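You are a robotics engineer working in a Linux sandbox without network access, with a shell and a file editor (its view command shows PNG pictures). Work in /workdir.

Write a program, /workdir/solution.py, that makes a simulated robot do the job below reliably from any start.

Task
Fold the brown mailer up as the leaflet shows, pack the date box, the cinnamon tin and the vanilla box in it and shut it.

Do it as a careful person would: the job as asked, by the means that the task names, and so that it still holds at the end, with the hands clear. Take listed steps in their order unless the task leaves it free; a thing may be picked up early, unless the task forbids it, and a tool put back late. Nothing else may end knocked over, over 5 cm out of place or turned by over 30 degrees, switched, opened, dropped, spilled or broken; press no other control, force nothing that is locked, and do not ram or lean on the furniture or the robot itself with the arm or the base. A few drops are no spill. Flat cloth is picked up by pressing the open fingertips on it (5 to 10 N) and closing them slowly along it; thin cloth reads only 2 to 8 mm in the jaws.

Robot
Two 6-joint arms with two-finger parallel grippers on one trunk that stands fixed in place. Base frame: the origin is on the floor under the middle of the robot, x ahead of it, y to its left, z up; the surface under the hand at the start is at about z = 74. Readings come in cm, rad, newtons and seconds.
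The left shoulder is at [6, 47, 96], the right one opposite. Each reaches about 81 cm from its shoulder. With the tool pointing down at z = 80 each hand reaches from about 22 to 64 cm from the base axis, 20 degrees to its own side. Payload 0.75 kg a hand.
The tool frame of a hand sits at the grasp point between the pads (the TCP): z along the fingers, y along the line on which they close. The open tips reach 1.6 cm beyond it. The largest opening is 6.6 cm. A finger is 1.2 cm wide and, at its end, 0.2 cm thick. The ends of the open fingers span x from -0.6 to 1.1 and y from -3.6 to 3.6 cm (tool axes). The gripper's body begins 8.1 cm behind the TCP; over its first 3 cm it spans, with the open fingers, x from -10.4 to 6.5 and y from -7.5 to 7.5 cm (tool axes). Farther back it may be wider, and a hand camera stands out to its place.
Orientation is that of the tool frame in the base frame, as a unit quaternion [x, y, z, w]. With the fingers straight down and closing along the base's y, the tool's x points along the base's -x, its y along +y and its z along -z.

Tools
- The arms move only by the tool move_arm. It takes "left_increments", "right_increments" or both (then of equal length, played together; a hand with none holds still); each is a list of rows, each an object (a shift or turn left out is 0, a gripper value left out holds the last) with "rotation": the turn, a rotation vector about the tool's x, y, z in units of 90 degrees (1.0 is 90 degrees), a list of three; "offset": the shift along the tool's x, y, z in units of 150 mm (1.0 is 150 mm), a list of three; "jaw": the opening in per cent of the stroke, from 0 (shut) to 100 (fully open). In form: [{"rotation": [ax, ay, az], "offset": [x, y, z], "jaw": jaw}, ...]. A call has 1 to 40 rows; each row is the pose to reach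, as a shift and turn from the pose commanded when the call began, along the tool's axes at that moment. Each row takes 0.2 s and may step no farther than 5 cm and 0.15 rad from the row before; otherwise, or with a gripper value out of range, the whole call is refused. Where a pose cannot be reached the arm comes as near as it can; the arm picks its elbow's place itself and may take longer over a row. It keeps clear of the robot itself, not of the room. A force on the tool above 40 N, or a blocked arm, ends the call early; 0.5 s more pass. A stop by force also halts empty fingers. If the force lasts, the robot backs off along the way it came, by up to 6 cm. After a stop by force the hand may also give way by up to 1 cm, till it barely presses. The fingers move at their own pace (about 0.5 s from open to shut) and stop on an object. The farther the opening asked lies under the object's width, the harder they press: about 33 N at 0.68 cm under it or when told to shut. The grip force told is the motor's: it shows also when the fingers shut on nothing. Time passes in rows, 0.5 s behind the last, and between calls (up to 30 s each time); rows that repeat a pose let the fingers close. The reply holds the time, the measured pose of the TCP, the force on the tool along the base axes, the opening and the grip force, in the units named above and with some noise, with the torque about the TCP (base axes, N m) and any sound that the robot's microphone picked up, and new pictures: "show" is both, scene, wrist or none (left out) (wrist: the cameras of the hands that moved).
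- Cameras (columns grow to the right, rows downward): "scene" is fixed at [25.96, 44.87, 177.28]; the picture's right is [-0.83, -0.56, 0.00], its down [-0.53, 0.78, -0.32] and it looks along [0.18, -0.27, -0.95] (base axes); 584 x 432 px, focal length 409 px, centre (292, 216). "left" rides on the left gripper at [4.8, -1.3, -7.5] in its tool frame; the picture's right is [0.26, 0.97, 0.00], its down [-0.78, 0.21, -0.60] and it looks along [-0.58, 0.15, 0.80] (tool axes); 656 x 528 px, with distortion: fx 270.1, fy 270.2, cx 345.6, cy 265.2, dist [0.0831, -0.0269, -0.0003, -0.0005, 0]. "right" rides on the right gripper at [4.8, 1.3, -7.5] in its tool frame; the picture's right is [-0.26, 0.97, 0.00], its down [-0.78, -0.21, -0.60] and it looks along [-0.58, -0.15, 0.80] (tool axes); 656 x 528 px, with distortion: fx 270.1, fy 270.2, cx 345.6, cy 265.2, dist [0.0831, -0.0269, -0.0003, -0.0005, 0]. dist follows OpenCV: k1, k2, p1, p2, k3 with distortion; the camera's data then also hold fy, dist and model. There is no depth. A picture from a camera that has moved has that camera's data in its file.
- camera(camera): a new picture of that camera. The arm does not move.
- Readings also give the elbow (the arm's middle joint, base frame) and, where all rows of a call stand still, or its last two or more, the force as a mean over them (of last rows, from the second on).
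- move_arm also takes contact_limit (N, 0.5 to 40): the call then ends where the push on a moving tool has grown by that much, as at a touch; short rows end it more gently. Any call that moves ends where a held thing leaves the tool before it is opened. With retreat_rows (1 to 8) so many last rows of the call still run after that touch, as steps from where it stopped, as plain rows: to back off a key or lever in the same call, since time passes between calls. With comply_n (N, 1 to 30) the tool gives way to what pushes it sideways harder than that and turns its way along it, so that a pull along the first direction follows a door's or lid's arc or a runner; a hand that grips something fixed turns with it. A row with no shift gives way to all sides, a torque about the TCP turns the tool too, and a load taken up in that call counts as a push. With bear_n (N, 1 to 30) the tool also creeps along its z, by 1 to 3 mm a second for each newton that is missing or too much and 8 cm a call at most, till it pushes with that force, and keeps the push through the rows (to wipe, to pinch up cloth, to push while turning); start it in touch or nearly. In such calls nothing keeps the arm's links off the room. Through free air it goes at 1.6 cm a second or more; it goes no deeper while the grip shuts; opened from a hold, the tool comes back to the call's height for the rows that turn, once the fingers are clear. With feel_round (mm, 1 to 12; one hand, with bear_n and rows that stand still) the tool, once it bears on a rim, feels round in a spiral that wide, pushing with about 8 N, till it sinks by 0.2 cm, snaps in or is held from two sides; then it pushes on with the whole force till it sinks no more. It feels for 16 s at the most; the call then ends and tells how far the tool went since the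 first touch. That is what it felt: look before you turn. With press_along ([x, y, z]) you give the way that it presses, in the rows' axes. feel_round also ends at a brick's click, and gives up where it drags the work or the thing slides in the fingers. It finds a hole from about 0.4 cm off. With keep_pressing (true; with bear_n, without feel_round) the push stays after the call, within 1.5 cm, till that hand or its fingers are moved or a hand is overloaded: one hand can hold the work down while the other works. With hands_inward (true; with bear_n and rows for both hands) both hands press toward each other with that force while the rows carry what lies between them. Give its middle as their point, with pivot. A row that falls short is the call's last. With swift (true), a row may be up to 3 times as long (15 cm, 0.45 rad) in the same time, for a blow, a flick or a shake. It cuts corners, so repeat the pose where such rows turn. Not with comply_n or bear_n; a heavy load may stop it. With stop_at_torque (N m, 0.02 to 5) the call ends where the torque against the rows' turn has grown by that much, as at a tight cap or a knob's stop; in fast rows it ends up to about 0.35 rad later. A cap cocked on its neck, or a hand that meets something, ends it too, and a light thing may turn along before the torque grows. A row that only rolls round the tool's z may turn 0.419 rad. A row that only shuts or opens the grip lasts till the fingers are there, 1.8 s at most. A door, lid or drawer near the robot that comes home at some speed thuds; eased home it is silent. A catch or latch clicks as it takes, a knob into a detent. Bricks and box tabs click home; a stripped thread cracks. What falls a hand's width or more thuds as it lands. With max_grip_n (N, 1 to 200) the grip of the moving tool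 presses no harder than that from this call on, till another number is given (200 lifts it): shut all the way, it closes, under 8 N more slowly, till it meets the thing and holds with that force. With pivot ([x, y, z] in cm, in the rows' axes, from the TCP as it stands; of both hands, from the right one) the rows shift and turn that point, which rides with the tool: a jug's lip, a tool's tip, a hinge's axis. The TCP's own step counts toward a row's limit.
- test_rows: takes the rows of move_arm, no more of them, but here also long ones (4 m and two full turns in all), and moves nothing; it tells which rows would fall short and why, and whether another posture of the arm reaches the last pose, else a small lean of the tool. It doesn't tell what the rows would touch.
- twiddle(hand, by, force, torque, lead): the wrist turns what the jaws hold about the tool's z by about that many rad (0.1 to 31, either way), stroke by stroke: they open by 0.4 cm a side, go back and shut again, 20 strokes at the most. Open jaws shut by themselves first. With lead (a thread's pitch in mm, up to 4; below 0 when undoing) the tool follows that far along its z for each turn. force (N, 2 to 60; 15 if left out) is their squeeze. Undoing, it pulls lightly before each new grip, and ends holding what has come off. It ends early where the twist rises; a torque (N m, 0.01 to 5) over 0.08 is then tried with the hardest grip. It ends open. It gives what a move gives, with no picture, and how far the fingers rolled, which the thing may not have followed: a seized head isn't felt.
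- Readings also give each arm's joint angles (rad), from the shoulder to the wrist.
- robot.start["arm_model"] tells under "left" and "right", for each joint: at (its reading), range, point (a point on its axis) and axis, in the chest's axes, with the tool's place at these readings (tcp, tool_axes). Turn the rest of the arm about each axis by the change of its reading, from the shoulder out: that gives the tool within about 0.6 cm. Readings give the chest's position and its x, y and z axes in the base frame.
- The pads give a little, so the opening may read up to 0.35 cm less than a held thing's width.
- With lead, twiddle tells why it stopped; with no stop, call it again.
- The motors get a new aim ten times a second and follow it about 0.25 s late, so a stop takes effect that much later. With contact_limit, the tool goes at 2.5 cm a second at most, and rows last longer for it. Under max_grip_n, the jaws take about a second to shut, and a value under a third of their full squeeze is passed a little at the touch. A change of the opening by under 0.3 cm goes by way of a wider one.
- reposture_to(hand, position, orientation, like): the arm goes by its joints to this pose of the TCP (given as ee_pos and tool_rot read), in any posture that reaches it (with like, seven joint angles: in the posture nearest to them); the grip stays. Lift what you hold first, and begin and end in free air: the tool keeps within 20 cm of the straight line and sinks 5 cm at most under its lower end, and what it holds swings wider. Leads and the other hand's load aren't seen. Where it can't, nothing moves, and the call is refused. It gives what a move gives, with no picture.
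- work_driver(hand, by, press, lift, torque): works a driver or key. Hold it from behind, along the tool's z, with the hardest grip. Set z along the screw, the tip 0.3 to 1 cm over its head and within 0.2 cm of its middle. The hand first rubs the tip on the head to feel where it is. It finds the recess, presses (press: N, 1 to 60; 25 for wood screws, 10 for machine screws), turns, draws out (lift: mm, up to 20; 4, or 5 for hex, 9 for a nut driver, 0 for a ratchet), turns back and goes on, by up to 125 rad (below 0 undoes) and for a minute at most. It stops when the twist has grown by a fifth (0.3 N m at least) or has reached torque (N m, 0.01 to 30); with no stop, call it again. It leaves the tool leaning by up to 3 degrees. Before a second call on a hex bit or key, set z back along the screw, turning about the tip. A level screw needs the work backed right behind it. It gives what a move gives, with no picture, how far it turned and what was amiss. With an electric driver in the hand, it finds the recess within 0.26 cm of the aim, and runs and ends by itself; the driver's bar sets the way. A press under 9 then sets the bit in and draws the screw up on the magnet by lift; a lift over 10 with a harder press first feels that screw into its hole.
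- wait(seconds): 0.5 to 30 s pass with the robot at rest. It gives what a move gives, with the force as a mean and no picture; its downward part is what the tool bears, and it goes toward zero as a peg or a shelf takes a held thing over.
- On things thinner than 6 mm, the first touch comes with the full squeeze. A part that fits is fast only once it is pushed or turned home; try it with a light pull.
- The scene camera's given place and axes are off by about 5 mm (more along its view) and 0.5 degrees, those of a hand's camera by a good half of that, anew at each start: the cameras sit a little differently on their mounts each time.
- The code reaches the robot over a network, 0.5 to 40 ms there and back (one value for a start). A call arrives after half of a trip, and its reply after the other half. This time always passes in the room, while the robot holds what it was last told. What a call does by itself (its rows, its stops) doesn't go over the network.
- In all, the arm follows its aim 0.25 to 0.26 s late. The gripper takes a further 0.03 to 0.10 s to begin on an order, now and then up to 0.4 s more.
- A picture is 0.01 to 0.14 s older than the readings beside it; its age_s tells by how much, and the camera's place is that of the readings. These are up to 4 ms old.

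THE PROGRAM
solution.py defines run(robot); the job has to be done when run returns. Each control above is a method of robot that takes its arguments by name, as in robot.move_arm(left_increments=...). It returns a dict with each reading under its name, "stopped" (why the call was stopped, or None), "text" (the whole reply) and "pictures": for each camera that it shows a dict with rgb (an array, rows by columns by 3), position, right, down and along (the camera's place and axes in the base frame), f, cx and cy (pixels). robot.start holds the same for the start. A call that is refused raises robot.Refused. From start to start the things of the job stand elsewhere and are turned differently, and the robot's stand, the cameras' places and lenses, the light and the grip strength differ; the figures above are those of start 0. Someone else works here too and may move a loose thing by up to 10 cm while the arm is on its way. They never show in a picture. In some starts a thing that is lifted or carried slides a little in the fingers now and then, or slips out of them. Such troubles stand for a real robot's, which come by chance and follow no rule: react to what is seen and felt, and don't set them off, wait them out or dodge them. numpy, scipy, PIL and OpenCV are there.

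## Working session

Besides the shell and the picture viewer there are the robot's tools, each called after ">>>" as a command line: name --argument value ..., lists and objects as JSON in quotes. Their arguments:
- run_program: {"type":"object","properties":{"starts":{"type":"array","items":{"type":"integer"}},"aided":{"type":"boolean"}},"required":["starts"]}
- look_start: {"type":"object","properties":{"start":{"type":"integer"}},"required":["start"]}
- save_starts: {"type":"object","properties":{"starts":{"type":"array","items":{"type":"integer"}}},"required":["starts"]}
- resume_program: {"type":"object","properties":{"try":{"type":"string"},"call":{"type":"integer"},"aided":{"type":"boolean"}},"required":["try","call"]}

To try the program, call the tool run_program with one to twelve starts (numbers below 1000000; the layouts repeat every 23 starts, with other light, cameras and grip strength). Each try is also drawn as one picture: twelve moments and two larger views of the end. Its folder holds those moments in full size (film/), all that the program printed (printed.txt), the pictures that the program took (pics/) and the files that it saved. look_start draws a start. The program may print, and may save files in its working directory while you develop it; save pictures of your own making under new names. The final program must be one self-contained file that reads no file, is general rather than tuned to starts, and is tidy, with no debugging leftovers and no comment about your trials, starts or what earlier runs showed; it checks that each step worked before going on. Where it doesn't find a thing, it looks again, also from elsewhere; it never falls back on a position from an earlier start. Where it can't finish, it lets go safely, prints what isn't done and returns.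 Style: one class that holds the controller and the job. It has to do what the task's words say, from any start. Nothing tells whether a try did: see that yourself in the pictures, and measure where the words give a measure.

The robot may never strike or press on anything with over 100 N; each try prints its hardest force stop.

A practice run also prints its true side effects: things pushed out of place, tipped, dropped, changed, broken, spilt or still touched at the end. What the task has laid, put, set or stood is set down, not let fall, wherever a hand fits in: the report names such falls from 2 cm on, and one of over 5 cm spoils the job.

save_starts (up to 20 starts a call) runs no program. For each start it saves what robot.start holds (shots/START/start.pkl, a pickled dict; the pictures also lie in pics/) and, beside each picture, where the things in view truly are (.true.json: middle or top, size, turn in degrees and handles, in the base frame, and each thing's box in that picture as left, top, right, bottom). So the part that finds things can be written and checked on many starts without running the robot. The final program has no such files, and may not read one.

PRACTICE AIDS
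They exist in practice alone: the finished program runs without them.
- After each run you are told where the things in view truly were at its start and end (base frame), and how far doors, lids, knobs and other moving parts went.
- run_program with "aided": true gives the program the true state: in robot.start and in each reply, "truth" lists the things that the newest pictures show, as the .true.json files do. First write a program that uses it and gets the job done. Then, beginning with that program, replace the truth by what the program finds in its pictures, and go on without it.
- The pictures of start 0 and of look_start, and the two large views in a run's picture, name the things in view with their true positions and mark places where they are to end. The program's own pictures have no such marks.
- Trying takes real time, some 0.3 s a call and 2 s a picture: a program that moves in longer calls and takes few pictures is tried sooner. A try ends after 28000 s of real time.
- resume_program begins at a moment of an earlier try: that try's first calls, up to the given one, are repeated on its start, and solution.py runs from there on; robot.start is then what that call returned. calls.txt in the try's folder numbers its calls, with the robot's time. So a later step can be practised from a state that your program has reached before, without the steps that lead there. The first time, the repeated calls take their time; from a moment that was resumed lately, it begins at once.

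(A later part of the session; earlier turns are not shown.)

```bash
cd /workdir; cat src/p0_head.py src/p1_arm.py
```

```text
"""Folds a roll-end mailer from its flat blank, packs three goods in it and shuts it.

Lengths are in cm and poses are 4 x 4 matrices. The mailer's frame lies on the table under the middle of
its floor: u runs to its right, v toward its lid.
"""
import contextlib
import functools
import itertools
import re

import cv2
import numpy as np
from scipy.ndimage import map_coordinates
from scipy.optimize import least_squares
from scipy.spatial import ConvexHull, cKDTree
from scipy.spatial.distance import cdist
from scipy.spatial.transform import Rotation

HANDS = ("left", "right")
SIDE = {"left": -1, "right": 1}
OTHER = {"left": "right", "right": "left"}
TABLE = 74.0
STAND_FRONT, STAND_BOTTOM, STAND_TOP = 17.7, 77.1, 83.5
UP = np.array([0.0, 0.0, 1.0])

# The arm: links, joint ranges, stiffness (N m per rad) and friction (rad); sag and further friction
# grow with the lever (cm) that the hand's weight has on a joint.
UPPER_ARM, FOREARM, HAND_LENGTH = np.array([5.956, 0.0, 30.0]), 30.0, 19.97
LOW = np.array([-3.0, -1.77, 0.35, -3.0, -1.79, -3.0])
HIGH = np.array([3.0, 1.19, 3.05, 3.0, 2.15, 3.0])
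STIFFNESS = np.array([70.0, 240.0, 240.0, 60.0, 110.0, 50.0])
FRICTION = np.radians([0.22, 0.12, 0.26, 0.15, 0.08, 0.25])
SAG_PER_LEVER, FRICTION_PER_LEVER = np.radians(0.021), np.radians(0.008)
STROKE = 6.6
CREASE = 176
EAR, RAISED_EAR = "left back ear", 8
ATTEMPTS = 6
TIP = np.array([0.4, 0.0, 1.6])

# The outline of the open fingers' ends as the left hand's camera sees it, in the plane of the tips.
FINGER_OUTLINES = ([(-1.37, -3.78), (-0.12, -3.33), (0.92, -3.33), (0.59, -4.28)],
                   [(0.59, 4.53), (0.89, 3.28), (-0.12, 3.28), (-1.44, 4.16)])

# The goods in the order of stacking, with their sizes.
GOODS = {"date box": (10.5, 5.0, 1.7), "cinnamon tin": (8.0, 4.5, 1.6), "vanilla box": (15.0, 3.0, 1.6)}
BOARD, BASKET = 1.6, 6.5

# Where the mailer stands (x, y, heading) for each part of the work.
LIFTING, CREASING, FIRST_SIDE = (35, 25, -68), (41, 26.5, -109), (36, 23, -96)
SECOND_SIDE, PACKING = (35, 18, 64), (33, 11, -5)
PRESS_SPOTS = {"right outer": (14, 0), "left outer": (-14, 0), "right inner": (21, 0), "left inner": (-21, 0),
               "floor": (0, -2), "front": (0, -9), "lid": (0, 20)}
ASIDE = sorted(itertools.product((0, 2, -2, 4), (0, 1, -1.5, 2, 3, -3, 4, -4.5, 5, 6, 7.5), (0, -6, 6)),
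               key=lambda aside: np.linalg.norm(aside * np.array([1.5, 1, 0.4])))
BOWS = ((0, 0), (3, 0), (0, 4), (5, 5), (-4, 4), (0, 9), (8, 0), (6, 10))

# The blank: the right half of its outline, and its panels as parent, crease point, outward way and shape.
CARD = 0.3
HALF_OUTLINE = [(1.3, -13.45), (10, -13.45), (10.1, -13.3), (13.4, -13.15), (15.75, -11.7), (15.75, -6.65),
                (15.5, -6.45), (15.5, -6.15), (17.63, -6.15), (17.63, -5.85), (25.5, -5.55), (25.5, 5.55),
                (17.63, 5.85), (17.63, 6.15), (15.5, 6.15), (15.5, 6.45), (15.75, 6.65), (15.75, 11.7),
                (13.4, 13.15), (10, 13.35), (9.3, 13.6), (10.5, 13.9), (12, 14.8), (14, 16.7), (15.65, 18.9),
                (15.65, 22.5), (9.3, 24.8), (9.3, 25.39), (8.8, 25.39), (8.8, 30.4), (8.3, 31.65), (7, 32.2),
                (0, 32.2)]
PANELS = {
    "floor": (None, (0, 0), (1, 0), [(-10.32, -6.15), (10.32, -6.15), (10.32, 6.15), (-10.32, 6.15)]),
    "front": ("floor", (0, -6.15), (0, -1), [(-10, -13.45), (10, -13.45), (10, -6.15), (-10, -6.15)]),
    "back": ("floor", (0, 6.15), (0, 1), [(-10, 6.15), (10, 6.15), (10, 13.48), (-10, 13.48)]),
    "lid": ("back", (0, 13.48), (0, 1), [(-9.3, 13.48), (9.3, 13.48), (9.3, 25.39), (-9.3, 25.39)]),
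    "flap": ("lid", (0, 25.39), (0, 1), [(-8.8, 25.39), (8.8, 25.39), (8.8, 30.4), (8.3, 31.65), (7, 32.2),
                                         (-7, 32.2), (-8.3, 31.65), (-8.8, 30.4)]),
}
SIDE_PANELS = {
    "front ear": ("front", 10.0, [(10, -13.3), (13.4, -13.15), (15.75, -11.7), (15.75, -6.5), (10, -6.45)]),
    "back ear": ("back", 10.0, [(10, 6.45), (15.75, 6.5), (15.75, 11.7), (13.4, 13.15), (10, 13.3)]),
    "outer": ("floor", 10.32, [(10.32, -6.15), (17.63, -6.15), (17.63, 6.15), (10.32, 6.15)]),
    "top": ("outer", 17.63, [(17.63, -5.85), (18.31, -5.85), (18.31, 5.85), (17.63, 5.85)]),
    "inner": ("top", 18.31, [(18.31, -5.85), (25.5, -5.55), (25.5, 5.55), (18.31, 5.85)]),
    "wing": ("lid", 9.17, [(9.17, 13.6), (10.5, 13.9), (12, 14.8), (14, 16.7), (15.65, 18.9), (15.65, 22.5),
                           (9.17, 24.8)]),
}
PANELS.update({
    f"{side} {name}": (f"{side} {parent}" if parent in SIDE_PANELS else parent, (sign * crease, 0), (sign, 0),
                       [(sign * u, v) for u, v in shape[::sign]])
    for side, sign in SIDE.items() for name, (parent, crease, shape) in SIDE_PANELS.items()})


def require(condition, otherwise):
    if not condition:
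        raise RuntimeError(otherwise)


def unit(vector):
    vector = np.asarray(vector, float)
    return vector / np.linalg.norm(vector, axis=-1, keepdims=True)


def pose(rotation=np.eye(3), position=(0, 0, 0)):
    matrix = np.eye(4)
    matrix[:3, :3], matrix[:3, 3] = rotation, position
    return matrix


def turn(axis, degrees, point=(0, 0, 0)):
    """The turn about an axis through a point."""
    rotation = cv2.Rodrigues(unit(axis) * np.radians(degrees))[0]
    return pose(rotation, point - rotation @ point)


def shift(vector):
    return pose(position=vector)


def nudge(six):
    """The pose given by three shifts and a rotation vector."""
    return pose(cv2.Rodrigues(np.array(six[3:], float))[0], six[:3])


def on_table(x, y, yaw):
    return nudge(np.array([x, y, TABLE, 0, 0, yaw]))


def footing(frame):
    """The x, y and heading (rad) of a pose."""
    return np.array([*frame[:2, 3], np.arctan2(frame[1, 0], frame[0, 0])])


def place(frame, points):
    return np.asarray(points, float) @ frame[:3, :3].T + frame[:3, 3]


def rocked(box, angle):
    """The mailer's pose when it is rocked back about its back crease."""
    return box @ turn((1, 0, 0), -angle, (0, 6.15, 0))


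def tool(point, heading, tilt, roll=0.0, tip=TIP):
    """The tool pose with `tip` at `point`: the fingers point `tilt` degrees from straight down toward
    `heading`; without roll they close level, and the camera is on the side that the hand leans to."""
    frame = turn(UP, heading) @ turn((0, 1, 0), 180 - tilt) @ turn(UP, roll)
    return shift(point) @ frame @ shift(-np.asarray(tip))


def between(start, end, step=2.5, angle=0.1):
    """Evenly spaced poses after `start` up to `end`."""
    spin = Rotation.from_matrix(start[:3, :3].T @ end[:3, :3]).as_rotvec()
    way = end[:3, 3] - start[:3, 3]
    count = int(max(np.linalg.norm(way) / step, np.linalg.norm(spin) / angle)) + 1
    return [pose(start[:3, :3] @ Rotation.from_rotvec(spin * part).as_matrix(), start[:3, 3] + way * part)
            for part in np.arange(1, count + 1) / count]


def about_z(angle):
    cos, sin = np.cos(angle), np.sin(angle)
    return np.array([[cos, -sin, 0], [sin, cos, 0], [0, 0, 1]])


def about_y(angle):
    cos, sin = np.cos(angle), np.sin(angle)
    return np.array([[cos, 0, sin], [0, 1, 0], [-sin, 0, cos]])


def along_edges(corners, step, shortest=1.0):
    """Points along a counter-clockwise line of corners, with the outward normals there."""
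    points, normals = [], []
    for a, b in zip(np.array(corners[:-1], float), np.array(corners[1:], float)):
        length = np.linalg.norm(b - a)
        if length >= shortest:
            count = max(round(length / step), 1)
            points += [a + (b - a) * (k + 1) / (count + 1) for k in range(count)]
            normals += [np.array([b[1] - a[1], a[0] - b[0]]) / length] * count
    return np.c_[points, np.zeros(len(points))], np.c_[normals, np.zeros(len(points))]


@functools.lru_cache(4096)
def hinge(crease, way, degrees):
    return turn((way[1], -way[0], 0), degrees, (*crease, CARD / 2))


def crease_range(name):
    """The angles between which a crease may come to stand."""
    return (-60, 135) if name.endswith(("ear", "wing")) else (-9, 115)


def panel_frames(folds):
    """Where each panel of the flat blank goes when the creases stand at these angles (degrees)."""
    frames = {None: np.eye(4)}
    for name, (parent, crease, way, _) in PANELS.items():
        frames[name] = frames[parent] @ hinge(crease, way, folds.get(name, 0.0))
    return frames


def scatter(shape, step=1.3):
    """Points on the rim and all over the face of a flat panel."""
    rim = along_edges(shape + shape[:1], step, 0.1)[0][:, :2]
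    grid = np.mgrid[-27:27:step, -15:33:step].reshape(2, -1).T
    face = [point for point in grid if cv2.pointPolygonTest(np.float32(shape), tuple(point), False) > 0]
    points = np.vstack([shape, rim, *face])
    return np.c_[points, np.full(len(points), CARD / 2)]


PANEL_CORNERS = {name: np.c_[panel[3], np.full(len(panel[3]), CARD / 2)] for name, panel in PANELS.items()}
PANEL_POINTS = {name: scatter(panel[3]) for name, panel in PANELS.items()}
PANEL_RIMS = {name: ConvexHull(panel[3]).equations for name, panel in PANELS.items()}


def apart(first, second):
    """How far the floor's corners lie apart between two poses of the mailer."""
    return np.linalg.norm(place(first - second, PANEL_CORNERS["floor"]), axis=1).max()


def over_panel(name, points, margin=0.0):
    """Which points of the blank's drawing lie over a panel."""
    return (points[..., :2] @ PANEL_RIMS[name][:, :2].T + PANEL_RIMS[name][:, 2]).max(-1) < margin


def solid(near, far, slices=4):
    """A tapered box between two rectangles (z, x from, x to, y from, y to): points in it, and its planes."""
    points = np.array([(x, y, z) for z, x0, x1, y0, y1 in np.linspace(near, far, slices)
                       for x in np.linspace(x0, x1, 3) for y in np.linspace(y0, y1, 3)])
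    return points, np.unique(ConvexHull(points).equations.round(6), axis=0)


# One half of the hand in the tool's frame: a finger (from its pad), the rail, two cameras and the motor.
FINGER, FINE_FINGER = (solid((1.6, -0.12, 0.92, 0, 0.15), (-8.1, -2.2, 2.6, 0, 4.2), slices) for slices in (4, 50))
PALM = [solid((-8.1, -2, 2, -1, 7.5), (-10.5, -2, 2, -1, 7.5)),
        solid((-7, 3.5, 6.5, -1, 3), (-10, 1, 6.5, -1, 3)),
        solid((-9, -10.4, -4.5, -1, 2.5), (-14.5, -10.4, -1, -1, 2.5)),
        solid((-10.5, -3.3, 3.3, -1, 3.3), (-23, -3.5, 3.5, -1, 3.5))]
ARM_RADIUS = 4.5
NOTHING = np.zeros((0, 4))


def balls(points, radius=0.0):
    return np.c_[points, np.full(len(points), radius)]


def good_points(name):
    """Points on a good's foot and top."""
    return np.mgrid[-0.5:0.5:7j, -0.5:0.5:3j, 0:2].reshape(3, -1).T * GOODS[name]


def project(view, points):
    """Pixels of points in a view: a picture with its camera's pose under "pose"."""
    local = (np.asarray(points, float) - view["pose"][:3, 3]) @ view["pose"][:3, :3]
    x, y = np.moveaxis(local[..., :2] / np.maximum(local[..., 2:], 1e-3), -1, 0)
    k1, k2 = view.get("dist", (0, 0))[:2]
    square = np.minimum(x * x + y * y, 3.0)
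    scale = 1 + k1 * square + k2 * square ** 2
    return np.stack([view["f"] * x * scale + view["cx"], view.get("fy", view["f"]) * y * scale + view["cy"]], -1)


def sample(image, pixels, order=1):
    return map_coordinates(image, [pixels[..., 1], pixels[..., 0]], order=order, output=np.float32)


class MailerPacker:
    """The controller of the two arms, and the job."""

    def __init__(self, robot):
        self.robot = robot
        self.reply = robot.start
        self.shoulder = {hand: np.array([6.0, -47.0 * SIDE[hand], 96.0]) for hand in HANDS}
        self.zero = {hand: np.zeros(6) for hand in HANDS}
        self.mount = {camera: np.zeros(6) for camera in HANDS + ("scene",)}
        self.aim = {hand: self.joints(hand) for hand in HANDS}
        self.sent = {hand: self.forward(hand, self.aim[hand]) for hand in HANDS}
        self.way = {hand: np.zeros(6) for hand in HANDS}
        self.push = {hand: np.zeros(3) for hand in HANDS}
        self.jaw = {hand: STROKE for hand in HANDS}
        self.tints = None
        self.box = None
        self.folds = {name: 0.0 for name in PANELS}
        self.fixtures = self.clutter = NOTHING
        self.worked = {EAR}
        self.held = {}
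        self.stands = {}
        self.locked = []
        self.load = None
        self.goods = {}
        self.packed = []

    # ------------------------------------------------------------------------------------- kinematics

    def joints(self, hand):
        """The joint angles as they truly are."""
        return np.delete(self.reply[f"{hand}_joint angles"], 2) + self.zero[hand]

    def links(self, hand, q):
        """The tool's pose, and a point on each joint's axis with that axis."""
        sign, shoulder = SIDE[hand], self.shoulder[hand]
        base = about_z(sign * q[0])
        forearm = base @ about_y(q[1] + q[2])
        fork = forearm @ about_z(sign * q[3])
        flange = fork @ about_y(q[4]) @ about_z(sign * q[5])
        elbow = shoulder + base @ about_y(q[1]) @ UPPER_ARM
        wrist = elbow + FOREARM * forearm[:, 2]
        points = np.array([shoulder, shoulder, elbow, wrist, wrist, wrist])
        axes = np.array([sign * UP, base[:, 1], base[:, 1], sign * forearm[:, 2], fork[:, 1], sign * flange[:, 2]])
        return pose(flange, wrist + HAND_LENGTH * flange[:, 2]), points, axes

    def forward(self, hand, q):
        return self.links(hand, q)[0]

    def postures(self, hand, target):
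        """The two sets of joint angles that give a pose, one for each way of bending the wrist."""
        sign, upper = SIDE[hand], np.linalg.norm(UPPER_ARM)
        crank = np.arctan2(UPPER_ARM[0], UPPER_ARM[2])
        x, y, z = wrist = target[:3, 3] - HAND_LENGTH * target[:3, 2] - self.shoulder[hand]
        bend = np.arccos(np.clip((wrist @ wrist - upper ** 2 - FOREARM ** 2) / (2 * upper * FOREARM), -1, 1))
        lean = np.arctan2(np.hypot(x, y), z) - np.arctan2(FOREARM * np.sin(bend), upper + FOREARM * np.cos(bend))
        swing = np.arctan2(y, x)
        rest = (about_z(swing) @ about_y(lean + bend)).T @ target[:3, :3]
        return [np.array([sign * swing, lean - crank, bend + crank, sign * np.arctan2(k * rest[1, 2], k * rest[0, 2]),
                          k * np.arccos(np.clip(rest[2, 2], -1, 1)), sign * np.arctan2(k * rest[2, 1], -k * rest[2, 0])])
                for k in (1, -1)]

    def track(self, hand, q, waypoints, step=2.5, angle=0.1):
        """The joint angles along straight lines through the waypoints, starting from `q`."""
        chain, last = [q], self.forward(hand, q)
        for waypoint in waypoints:
            for target in between(last, waypoint, step, angle):
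                changes = [(option - chain[-1] + np.pi) % (2 * np.pi) - np.pi for option in self.postures(hand, target)]
                chain.append(chain[-1] + min(changes, key=lambda change: np.abs(change).sum()))
            last = waypoint
        return np.array(chain)

    @staticmethod
    def leeway(chain):
        """How far (rad) a track stays from the joints' limits and from a sudden swing of the wrist."""
        swing = np.abs(np.diff(chain, axis=0)).max(initial=0)
        return min((chain - LOW).min(), (HIGH - chain).min(), 0.7 - swing)

    def here(self, hand):
        """The tool's true pose."""
        return self.forward(hand, self.joints(hand))

    def reading(self, hand):
        """The tool's pose as the robot has it."""
        return self.forward(hand, self.joints(hand) - self.zero[hand])

    def aimed(self, hand):
        return self.forward(hand, self.aim[hand])

    # ----------------------------------------------------------------------------------------- motion

    def order(self, hand, q, push):
        """The pose to command so that the soft joints come to `q` and the tool pushes with `push` (N)."""
        frame, points, axes = self.links(hand, q)
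        torques = np.cross(axes, place(frame, TIP) - points) @ push / 100
        levers = np.cross(axes, place(frame, (0, 0, -12)) - points) @ -UP
        lag = SAG_PER_LEVER * levers - (FRICTION + FRICTION_PER_LEVER * np.abs(levers)) * self.way[hand]
        return self.forward(hand, q - self.zero[hand] - lag + torques / STIFFNESS)

    def steer(self, hand, q, moving=True):
        """Notes the way that each joint has been moving, which its friction works against."""
        self.way[hand] = np.clip(self.way[hand] + moving * (q - self.aim[hand]) / 0.002, -1, 1)
        self.aim[hand] = q

    def leg(self, hand, last, waypoint, force, jaw, step):
        """The poses and openings to command on a straight way; the push and the opening change evenly."""
        chain, orders = self.track(hand, self.aim[hand], [waypoint], step), [last]
        for q, part in zip(chain[1:], np.linspace(self.push[hand], force, len(chain))[1:]):
            self.steer(hand, q)
            orders += between(orders[-1], self.order(hand, q, part), max(1.5 * step, 1.5), 0.14)
        openings = np.linspace(self.jaw[hand], jaw, len(orders))
        self.push[hand], self.jaw[hand] = np.array(force, float), float(jaw)
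        return list(zip(orders, openings))[1:]

    def drive(self, ways, step=2.5, hold=0, **options):
        """Takes one hand, or both in step, through waypoints, each with a push and an opening."""
        for hand, way in ways.items():
            chain = self.track(hand, self.aim[hand], [goal[0] for goal in way], step)
            require((chain > LOW - 0.05).all() and (chain < HIGH + 0.04).all(), f"the {hand} hand cannot reach")
        orders = {hand: [(self.sent[hand], self.jaw[hand])] for hand in ways}
        for stage in zip(*ways.values()):
            legs = {hand: self.leg(hand, orders[hand][-1][0], *goal, step) for hand, goal in zip(ways, stage)}
            count = max(map(len, legs.values()))
            for hand, leg in legs.items():
                orders[hand] += [leg[k * len(leg) // count] for k in range(count)]
        self.play({hand: rows[1:] + rows[-1:] * hold for hand, rows in orders.items()}, options)

    def move(self, hand, *waypoints, push=(0, 0, 0), jaw=None, **options):
        jaw = self.jaw[hand] if jaw is None else jaw
        self.drive({hand: [(frame, push, jaw) for frame in waypoints or [self.aimed(hand)]]}, **options)

    def play(self, orders, options):
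        """Sends poses and openings as rows. A stop because card has left fingers that only push it does not count."""
        while any(orders.values()):
            rows = {hand: self.rows(self.sent[hand], part[:40]) for hand, part in orders.items()}
            count = min(map(len, rows.values()))
            self.reply = self.robot.move_arm(**{f"{hand}_increments": part[:count] for hand, part in rows.items()}, **options)
            stop = self.reply["stopped"] or ""
            slip = re.match(r"stopped in row (\d+) \((\w+) hand\): the held thing left", stop)
            if slip and list(orders) == [slip[2]] and slip[2] not in self.held and not self.load:
                pusher, holder, rest = slip[2], OTHER[slip[2]], orders[slip[2]][int(slip[1]) - 1:]
                wanted, self.sent = self.sent[holder], {hand: self.reading(hand) for hand in HANDS}
                self.play({holder: [(frame, self.jaw[holder]) for frame in between(self.sent[holder], wanted)]}, {})
                orders = {pusher: [(frame, rest[0][1]) for frame in between(self.sent[pusher], rest[0][0])] + rest[1:]}
            elif stop or "out of reach" in self.reply["text"]:
                self.resume(HANDS if stop else orders)
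                require(not stop, stop)
                return
            else:
                self.sent.update({hand: part[count - 1][0] for hand, part in orders.items()})
                orders = {hand: part[count:] for hand, part in orders.items()}

    @staticmethod
    def rows(start, orders):
        """The rows of one call, which ends before its turn comes near half a circle."""
        rows = []
        for frame, opening in orders:
            row = np.linalg.inv(start) @ frame
            spin = Rotation.from_matrix(row[:3, :3]).as_rotvec() / (np.pi / 2)
            rows.append({"offset": (row[:3, 3] / 15).tolist(), "rotation": spin.tolist(),
                         "jaw": float(np.clip(100 * opening / STROKE, 0, 100))})
            if np.linalg.norm(spin) > 1.6:
                break
        return rows

    def resume(self, hands):
        """After a stop the robot takes the poses that it reads as its commands."""
        for hand in hands:
            self.aim[hand], self.sent[hand], self.push[hand] = self.joints(hand), self.reading(hand), np.zeros(3)

    def swing(self, hand, goal):
        """Goes to these joint angles by turning all joints evenly."""
        for q in np.linspace(self.aim[hand], goal, int(np.abs(goal - self.aim[hand]).max() / 1.0) + 2)[1:]:
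            self.steer(hand, q)
            self.sent[hand] = target = self.order(hand, q, np.zeros(3))
            self.reply = self.robot.reposture_to(
                hand=hand, position=target[:3, 3].tolist(), like=np.insert(q, 2, 0).tolist(),
                orientation=Rotation.from_matrix(target[:3, :3]).as_quat().tolist())
            if self.reply["stopped"]:
                self.resume(HANDS)
                raise RuntimeError(f"the {hand} arm was stopped on its way")
```

```bash
cd /workdir; cat src/p2_see.py src/p3_way.py
```

```text
    # ----------------------------------------------------------------------------------------- seeing

    def look(self, camera):
        """A new picture, with its camera's calibrated pose."""
        view = dict(self.robot.camera(camera=camera)["pictures"][camera], camera=camera)
        view["given"] = pose(np.c_[view["right"], view["down"], view["along"]], view["position"])
        if camera in HANDS:
            view["readings"] = self.joints(camera) - self.zero[camera]
            view["given"] = np.linalg.inv(self.forward(camera, view["readings"])) @ view["given"]
        view["log"] = np.log(cv2.GaussianBlur(view["rgb"].astype(np.float32), (0, 0), 0.7) + 4)
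        return self.posed(view)

    def posed(self, view):
        camera = view["camera"]
        frame = view["given"] @ nudge(self.mount[camera])
        if camera in HANDS:
            frame = self.forward(camera, view["readings"] + self.zero[camera]) @ frame
        return dict(view, pose=frame)

    @staticmethod
    def card_shade(view, brown_spots):
        """An image in which card is higher than the table, and the mask of where it is one or the other."""
        red, green, blue = np.moveaxis(view["log"], -1, 0)
        hue, warmth = 0.7 * (green - blue) - (red - green), red - blue
        pixels = project(view, brown_spots)
        values = np.array([sample(image, pixels, 0) for image in (hue, warmth, green)])
        usual = np.median(values[:, (values[1] > 0.15) & (values[2] > 3.9)], axis=1)
        brown = (np.abs(hue - usual[0]) < 0.17) & (np.abs(warmth - usual[1]) < 0.27) & (green > usual[2] - 0.8)
        return hue + 0.12 * green, brown

    @staticmethod
    def match_edges(view, shade, usable, points, normals, reach, least):
        """Searches across the model's edges for the steepest fall of `shade`. Returns the points that found
        one, the pixels of those falls and the edges' normals in the picture."""
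        pixels = project(view, points)
        run = project(view, points + 0.1 * np.cross(UP, normals)) - pixels
        across = unit(run[:, ::-1] * (1, -1) + 1e-9)
        across *= np.sign(((project(view, points + 0.1 * normals) - pixels) * across).sum(1))[:, None]
        line = pixels[:, None] + across[:, None] * np.arange(-reach - 3, reach + 4)[:, None]
        windows = np.lib.stride_tricks.sliding_window_view
        fall = windows(sample(shade, line), 7, 1) @ np.array([1, 1, 1, 0, -1, -1, -1]) / 3
        fall *= windows(sample(usable.astype(np.float32), line) > 0.9, 7, 1)[..., [0, -1]].all(-1)
        best = fall[:, 1:-1].argmax(1) + 1
        before, peak, after = (fall[np.arange(len(best)), best + k] for k in (-1, 0, 1))
        offset = best - reach + np.clip((before - after) / np.minimum(2 * (before - 2 * peak + after), -1e-6), -1, 1)
        found = peak > least
        return points[found], (pixels + across * offset[:, None])[found], across[found]

    @staticmethod
    def misses(view, match, moved=np.eye(4)):
        points, pixels, across = match
        return ((project(view, place(moved, points)) - pixels) * across).sum(1)

    @staticmethod
    def blank_edges(step=0.6):
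        corners = HALF_OUTLINE + [(-u, v) for u, v in HALF_OUTLINE[-2::-1]]
        points, normals = along_edges(corners, step)
        return points + CARD * UP, normals

    def search_blank(self, view, middle, span, yaws):
        """The pose at which the flat blank's outline best fits a picture laid on the table."""
        cell, half = 0.4, 85
        steps = np.arange(-half - round(span / cell), half + round(span / cell) + 1) * cell
        grid = np.stack(np.broadcast_arrays(middle[0] + steps, middle[1] + steps[:, None], TABLE + CARD), -1)
        shade, brown = self.card_shade(view, grid[half:-half:2, half:-half:2].reshape(-1, 3))
        pixels = project(view, grid)
        flat = cv2.GaussianBlur(sample(shade, pixels), (0, 0), 1.0)
        usable = cv2.erode((sample(brown, pixels, 0) > 0).astype(np.float32), np.ones((5, 5)))
        slopes = np.clip(np.stack(np.gradient(flat)[::-1], -1), -0.025, 0.025) * usable[..., None]
        slopes = cv2.GaussianBlur(slopes, (0, 0), 1.2)
        points, normals = self.blank_edges()
        results = []
        for yaw in yaws:
            template = np.zeros((2 * half + 1, 2 * half + 1, 2), np.float32)
            column, row = (np.round(points @ about_z(yaw).T / cell).astype(int)[:, :2] + half).T
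            template[row, column] = -(normals @ about_z(yaw).T)[:, :2]
            _, score, _, (column, row) = cv2.minMaxLoc(cv2.matchTemplate(slopes, template, cv2.TM_CCORR))
            results.append((score, *grid[row + half, column + half, :2], yaw))
        return on_table(*max(results)[1:])

    def fit_blank(self, view, frame, freedom):
        """Refines where the flat blank lies as this view has it. Returns that pose and the matched edges."""
        points, normals = self.blank_edges()
        shade, brown = self.card_shade(view, place(frame, points * 0.6))
        scale = view["f"] / np.linalg.norm(view["pose"][:3, 3] - frame[:3, 3])
        local = dict(view, pose=np.linalg.inv(frame) @ view["pose"])
        change = np.zeros(6)
        for reach in (1.6, 1.1, 0.7, 0.4, 0.3):
            reach = max(round(reach * scale), 3)
            moved = dict(view, pose=np.linalg.inv(nudge(change * freedom)) @ local["pose"])
            match = self.match_edges(moved, shade, brown, points, normals, reach, 0.04)
            change = least_squares(lambda x: np.r_[self.misses(local, match, nudge(x * freedom)), x], change,
                                   loss="cauchy", f_scale=max(reach / 5, 0.7)).x
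        good = np.abs(self.misses(local, match, nudge(change * freedom))) < 1.5
        return frame @ nudge(change * freedom), tuple(part[good] for part in match)

    def find_blank(self):
        """Finds the flat blank in the scene camera's picture."""
        view = self.look("scene")
        frame = self.search_blank(view, (42, 15), 32, np.radians(np.arange(0, 360, 4)))
        frame, match = self.fit_blank(view, frame, np.array([1, 1, 0, 0, 0, 0.1]))
        if len(match[0]) < 70:
            raise RuntimeError("the blank is not to be seen")
        self.box = frame
        self.learn_tints(view)
        return view, match

    def match_fingers(self, views):
        """The edges of the open fingertips in a hand's pictures, in the tool's frame."""
        hand = views[0]["camera"]
        mirror = np.array([1, -SIDE[hand], 1])
        edges = [along_edges(corners, 0.08, 0.5) for corners in FINGER_OUTLINES]
        points, normals = (np.vstack(part) for part in zip(*edges))
        points, normals = (points + TIP[2] * UP) * mirror, -normals * mirror
        dark = -np.sqrt(np.mean([view["rgb"].max(2) for view in views], 0)).astype(np.float32)
        local, change = dict(views[0], pose=views[0]["given"]), np.zeros(3)
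        for reach in (20, 10, 5):
            moved = dict(local, pose=shift(-change) @ local["pose"])
            match = self.match_edges(moved, dark, dark < 0, points, normals, reach, 1.0)
            change = least_squares(lambda x: np.r_[self.misses(local, match, shift(x)), x], change,
                                   loss="cauchy", f_scale=reach / 4).x
        return match

    def adjust(self, sightings, fingers):
        """Fits the joints' zeros, the cameras' mounts and the blank's pose to all that was seen of it."""
        spread = np.r_[[0.03] * 12, ([0.3] * 3 + [0.008] * 3) * 2, 0.5, 0.5, 1.0, [0.008] * 3, 2, 2, 0.05]
        start = self.box

        def errors(scaled):
            values = scaled * spread
            self.zero["left"], self.zero["right"], self.mount["left"], self.mount["right"], self.mount["scene"] = (
                values[:30].reshape(5, 6))
            self.box = start @ nudge(np.array([*values[30:32], 0, 0, 0, values[32]]))
            blank = [self.misses(self.posed(view), match, self.box) for view, match in sightings]
            tips = [2 * self.misses(dict(view, pose=view["given"] @ nudge(self.mount[view["camera"]])), match)
                    for view, match in fingers]
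            return np.concatenate(blank + tips)

        def softened(scaled):
            error = errors(scaled)
            return np.r_[error / (1 + (error / 2) ** 2) ** 0.25, 6 * scaled]

        before = dict(self.zero)
        error = errors(least_squares(softened, np.zeros(len(spread)), max_nfev=30).x)
        for hand in HANDS:
            self.aim[hand] = self.aim[hand] + self.zero[hand] - before[hand]
        return np.median(np.abs(error))

    # ------------------------------------------------------------------------------------ keeping clear

    def arm_points(self, hand, q, jaw):
        """The fingers, the rest of the hand and the arm's links, as balls."""
        frame, joints, _ = self.links(hand, q)
        fingers, palm = (place(frame, np.vstack([half, half * (1, -1, 1)]))
                         for half in (FINGER[0] + (0, jaw / 2, 0), np.vstack([part[0] for part in PALM])))
        links = np.vstack([np.linspace(joints[3], joints[2], 8), np.linspace(joints[2], joints[0], 8)])
        return balls(fingers), balls(palm), balls(links, ARM_RADIUS)

    def panel(self, name, state={}):
        """Where a panel of the blank's drawing is. A state may name other folds and another place of the box."""
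        return state.get("box", self.box) @ panel_frames({**self.folds, **state})[name]

    def card_points(self, state={}, names=PANELS):
        """Points all over these panels of the mailer."""
        if self.box is None or not names:
            return NOTHING
        box, frames = state.get("box", self.box), panel_frames({**self.folds, **state})
        return balls(np.vstack([place(box @ frames[name], PANEL_POINTS[name]) for name in names]), CARD / 2)

    def assume(self, state):
        self.box = state.get("box", self.box)
        self.folds = {name: state.get(name, angle) for name, angle in self.folds.items()}

    @contextlib.contextmanager
    def imagining(self, state):
        before = dict(self.folds, box=self.box)
        self.assume(state)
        try:
            yield
        finally:
            self.assume(before)

    def surroundings(self, hand):
        """All that a hand must keep off besides the mailer."""
        other = OTHER[hand]
        return np.vstack([self.clutter, *self.arm_points(other, self.aim[other], self.jaw[other])])

    def clearance(self, hand, q, jaw, things, touched=NOTHING):
        """How near (cm) the arm comes to the table, the stand and things; the fingers may meet `touched`."""
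        frame = self.forward(hand, q)

        def gap(others, solids, inner):
            local = (others[:, :3] - frame[:3, 3]) @ frame[:3, :3]
            near = np.abs(local + (0, 0, 10)).max(1) < 22
            local = local[near]
            local[:, 1] = np.abs(local[:, 1]) - inner
            return min(((planes[:, :3] @ local.T + planes[:, 3:]).max(0) - others[near, 3]).min(initial=9)
                       for _, planes in solids)

        fingers, palm, links = self.arm_points(hand, q, jaw)
        column = balls(self.shoulder[hand] - np.outer((0, 5, 10), UP), 6.0)
        everything = np.vstack([things, touched])
        parts = np.vstack([fingers, palm, links[:12]])
        stand = np.hypot(np.maximum(parts[:, 0] - STAND_FRONT, 0), np.maximum(parts[:, 2] - STAND_TOP, 0))
        tall = everything[everything[:, 2] + everything[:, 3] > links[:, 2].min() - 9]
        arm = cdist(links[:, :3], tall[:, :3]) - tall[:, 3] - ARM_RADIUS
        return min(gap(things, [FINGER], jaw / 2), gap(np.vstack([everything, column]), PALM, 0), arm.min(initial=9),
                   (stand - parts[:, 3]).min() - 0.5, palm[:, 2].min() - TABLE, links[:, 2].min() - ARM_RADIUS - TABLE,
                   fingers[:, 2].min() - TABLE + 3 * (len(touched) > 0))

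    def travel(self, hand, goal):
        """Takes the arm to these joint angles by a way that is clear."""
        things, start = np.vstack([self.surroundings(hand), self.card_points()]), self.aim[hand]

        def room(q):
            gap = self.clearance(hand, q, self.jaw[hand], things)
            if hand == "right" and self.load:
                points = place(self.forward(hand, q) @ self.load["in hand"], good_points(self.load["name"]))
                gap = min(gap, (cdist(points, things[:, :3]) - things[:, 3]).min() - 0.5, points[:, 2].min() - TABLE)
            return gap

        def clear(a, b):
            for q in np.linspace(a, b, int(np.abs(b - a).max() / 0.05) + 2):
                margins = [end + 4 * np.abs(q - at).max() for end, at in zip(ends, (start, goal))]
                if room(q) < min(2.5, *margins):
                    return False
            return True

        ends = [room(q) - 0.3 for q in (start, goal)]
        raised = [[q - (0, lift, 0, 0, 0, 0) for q in (start, goal)] for lift in (0.15, 0.3, 0.5, 0.8)]
        routes = [[]] + [route for pair in raised for route in (pair[:1], pair[1:], pair)]
        chance = np.random.default_rng(0)
        routes += [[np.clip(q + chance.normal(0, (0.25, 0.25, 0.3, 0.5, 0.5, 0.5)), LOW, HIGH) for q in raised[k % 4]]
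                   for k in range(300)]
        for route in routes:
            stops = [start, *route, goal]
            if all(clear(a, b) for a, b in zip(stops, stops[1:])):
                for q in stops[1:]:
                    self.swing(hand, q)
                return
        raise RuntimeError(f"the {hand} arm has no clear way")

    def card_gap(self, state):
        """How near (cm) the mailer comes to the stand and to the goods on their board."""
        points = self.card_points(state)[:, :3]
        stand = np.hypot(np.maximum(points[:, 0] - STAND_FRONT, 0),
                         np.maximum(np.maximum(points[:, 2] - STAND_TOP, STAND_BOTTOM - points[:, 2]), 0))
        return min(stand.min(), cKDTree(points).query(self.clutter[:, :3], distance_upper_bound=9)[0].min(initial=9))

    def vetted(self, hand, plans, things=None, margin=0.8):
        """Those plans that the arm can follow clear of everything, each with its joint angles. A plan has steps:
        a tool pose, an opening and the mailer's state. It names the panels that the fingers touch, and may say
        that it goes on from given joint angles, and which poses must be in reach later."""
        things = self.surroundings(hand) if things is None else things
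        for plan in plans:
            path, jaws, states = zip(*plan["steps"])
            touch = plan.get("touch", ())
            rest = plan.get("avoid", [name for name in PANELS if name not in touch])
            if "from" in plan:
                chains = [self.track(hand, plan["from"], path, 99, 9)[1:]]
            else:
                chains = [self.track(hand, q, path[1:], 99, 9) for q in self.postures(hand, path[0])
                          if self.leeway(q[None]) > 0.03]
            chains = [chain for chain in chains if self.leeway(chain) > 0.03
                      and self.leeway(self.track(hand, chain[-1], plan.get("later", ()), 5, 0.25)) > 0.03]
            chains.sort(key=lambda chain: 0.02 * np.abs(chain[0] - self.aim[hand]).sum() - min(self.leeway(chain), 0.3))
            for chain in chains:
                if all(self.clearance(hand, q, jaw, np.vstack([things, self.card_points(state, rest)]),
                                      self.card_points(state, touch)) > margin
                       for q, jaw, state in list(zip(chain, jaws, states))[::-1]):
                    yield dict(plan, chain=chain, path=path)
                    break

    def feasible(self, hand, plans, margin):
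        """The first plan that the arm could follow with the other arm out of the way, or None."""
        return next(self.vetted(hand, plans, self.clutter, margin), None)

    def approach(self, hand, plans, things=None):
        """Goes to the start of the first plan that the arm can follow, and returns it."""
        for plan in self.vetted(hand, plans, things):
            self.travel(hand, plan["chain"][0])
            return plan
        raise RuntimeError(f"the {hand} hand cannot get to its work")

    @staticmethod
    def stay_at(frame):
        return {"steps": [(frame, STROKE, {})]}

    def follow(self, hand, steps, **options):
        self.follow_all({hand: steps}, **options)

    def follow_all(self, plans, **options):
        """Takes one hand or both through steps of their plans."""
        self.worked.update(name for steps in plans.values() for _, _, state in steps for name in state)
        self.drive({hand: [(frame, state.get("push", np.zeros(3)), jaw) for frame, jaw, state in steps]
                    for hand, steps in plans.items()}, **options)
        for steps in plans.values():
            self.assume(steps[-1][2])

    def bearing(self, hand, point):
        """The heading (degrees) from the shoulder to a point."""
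        x, y, _ = point - self.shoulder[hand]
        return np.degrees(np.arctan2(y, x))

    def park(self, hand):
        """Takes the hand aside, out of the scene camera's view of the work."""
        self.approach(hand, [self.stay_at(tool((32, -60 * SIDE[hand], TABLE + 26), -25 * SIDE[hand], 5))])

    # ------------------------------------------------------------------------------------ calibration

    def viewpoints(self, hand, target, roll, tilt, height):
        """Tool poses from which the hand's camera looks at a point on the table, or as near it as it can."""
        axis = np.array([-0.58, -0.15 * SIDE[hand], 0.8])
        home = unit((self.shoulder[hand] - target) * (1, 1, 0))
        for back in (0, 5, 10, 15, 20, -6, -12):
            for swerve in (0, 25, -25):
                frame = tool(target + back * home + height * UP, self.bearing(hand, target) + swerve, tilt, roll)
                eye, sight = place(frame, (4.8, 0, -7.5)), frame[:3, :3] @ axis
                seen = eye + sight * (eye[2] - TABLE) / max(-sight[2], 0.6)
                yield self.stay_at(shift((target + back * home - seen) * (1, 1, 0)) @ frame)

    def calibrate(self):
        """Learns where hands and cameras truly are from pictures of the flat blank."""
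        stations = ((0, 0, 16, 4), (75, 20, 12, 8), (0, 25, 12, 14), (-75, 35, 10, 0), (-70, 0, 16, 12),
                    (0, -15, 12, -3), (90, 45, 12, 2))
        for hand in HANDS:
            self.move(hand, jaw=STROKE)
            self.park(hand)
        sightings, fingers = [self.find_blank()], []
        for hand in HANDS:
            views = []
            for roll, tilt, height, v in stations:
                try:
                    self.approach(hand, self.viewpoints(hand, place(self.box, (0, v, 0)), roll, tilt, height))
                except RuntimeError:
                    continue
                views.append(self.look(hand))
                yaw = footing(self.box)[2]
                frame = self.search_blank(views[-1], self.box[:2, 3], 8, yaw + np.radians(np.arange(-12, 13, 2)))
                match = self.fit_blank(views[-1], frame, np.array([1, 1, 1, 0.05, 0.05, 0.05]))[1]
                if len(match[0]) > 60:
                    sightings.append((views[-1], match))
            require(len(views) > 2, f"the {hand} hand cannot get over the blank")
            fingers.append((views[0], self.match_fingers(views)))
            self.park(hand)
        before = self.box
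        sightings.append(self.find_blank())
        require(np.abs(place(self.box, PANEL_POINTS["lid"]) - place(before, PANEL_POINTS["lid"])).max() < 0.5, "the blank has been moved")
        require(self.adjust(sightings, fingers) < 1.2, "the cameras do not agree")
        self.find_fixtures(self.posed(sightings[-1][0]))
        self.find_goods()
```

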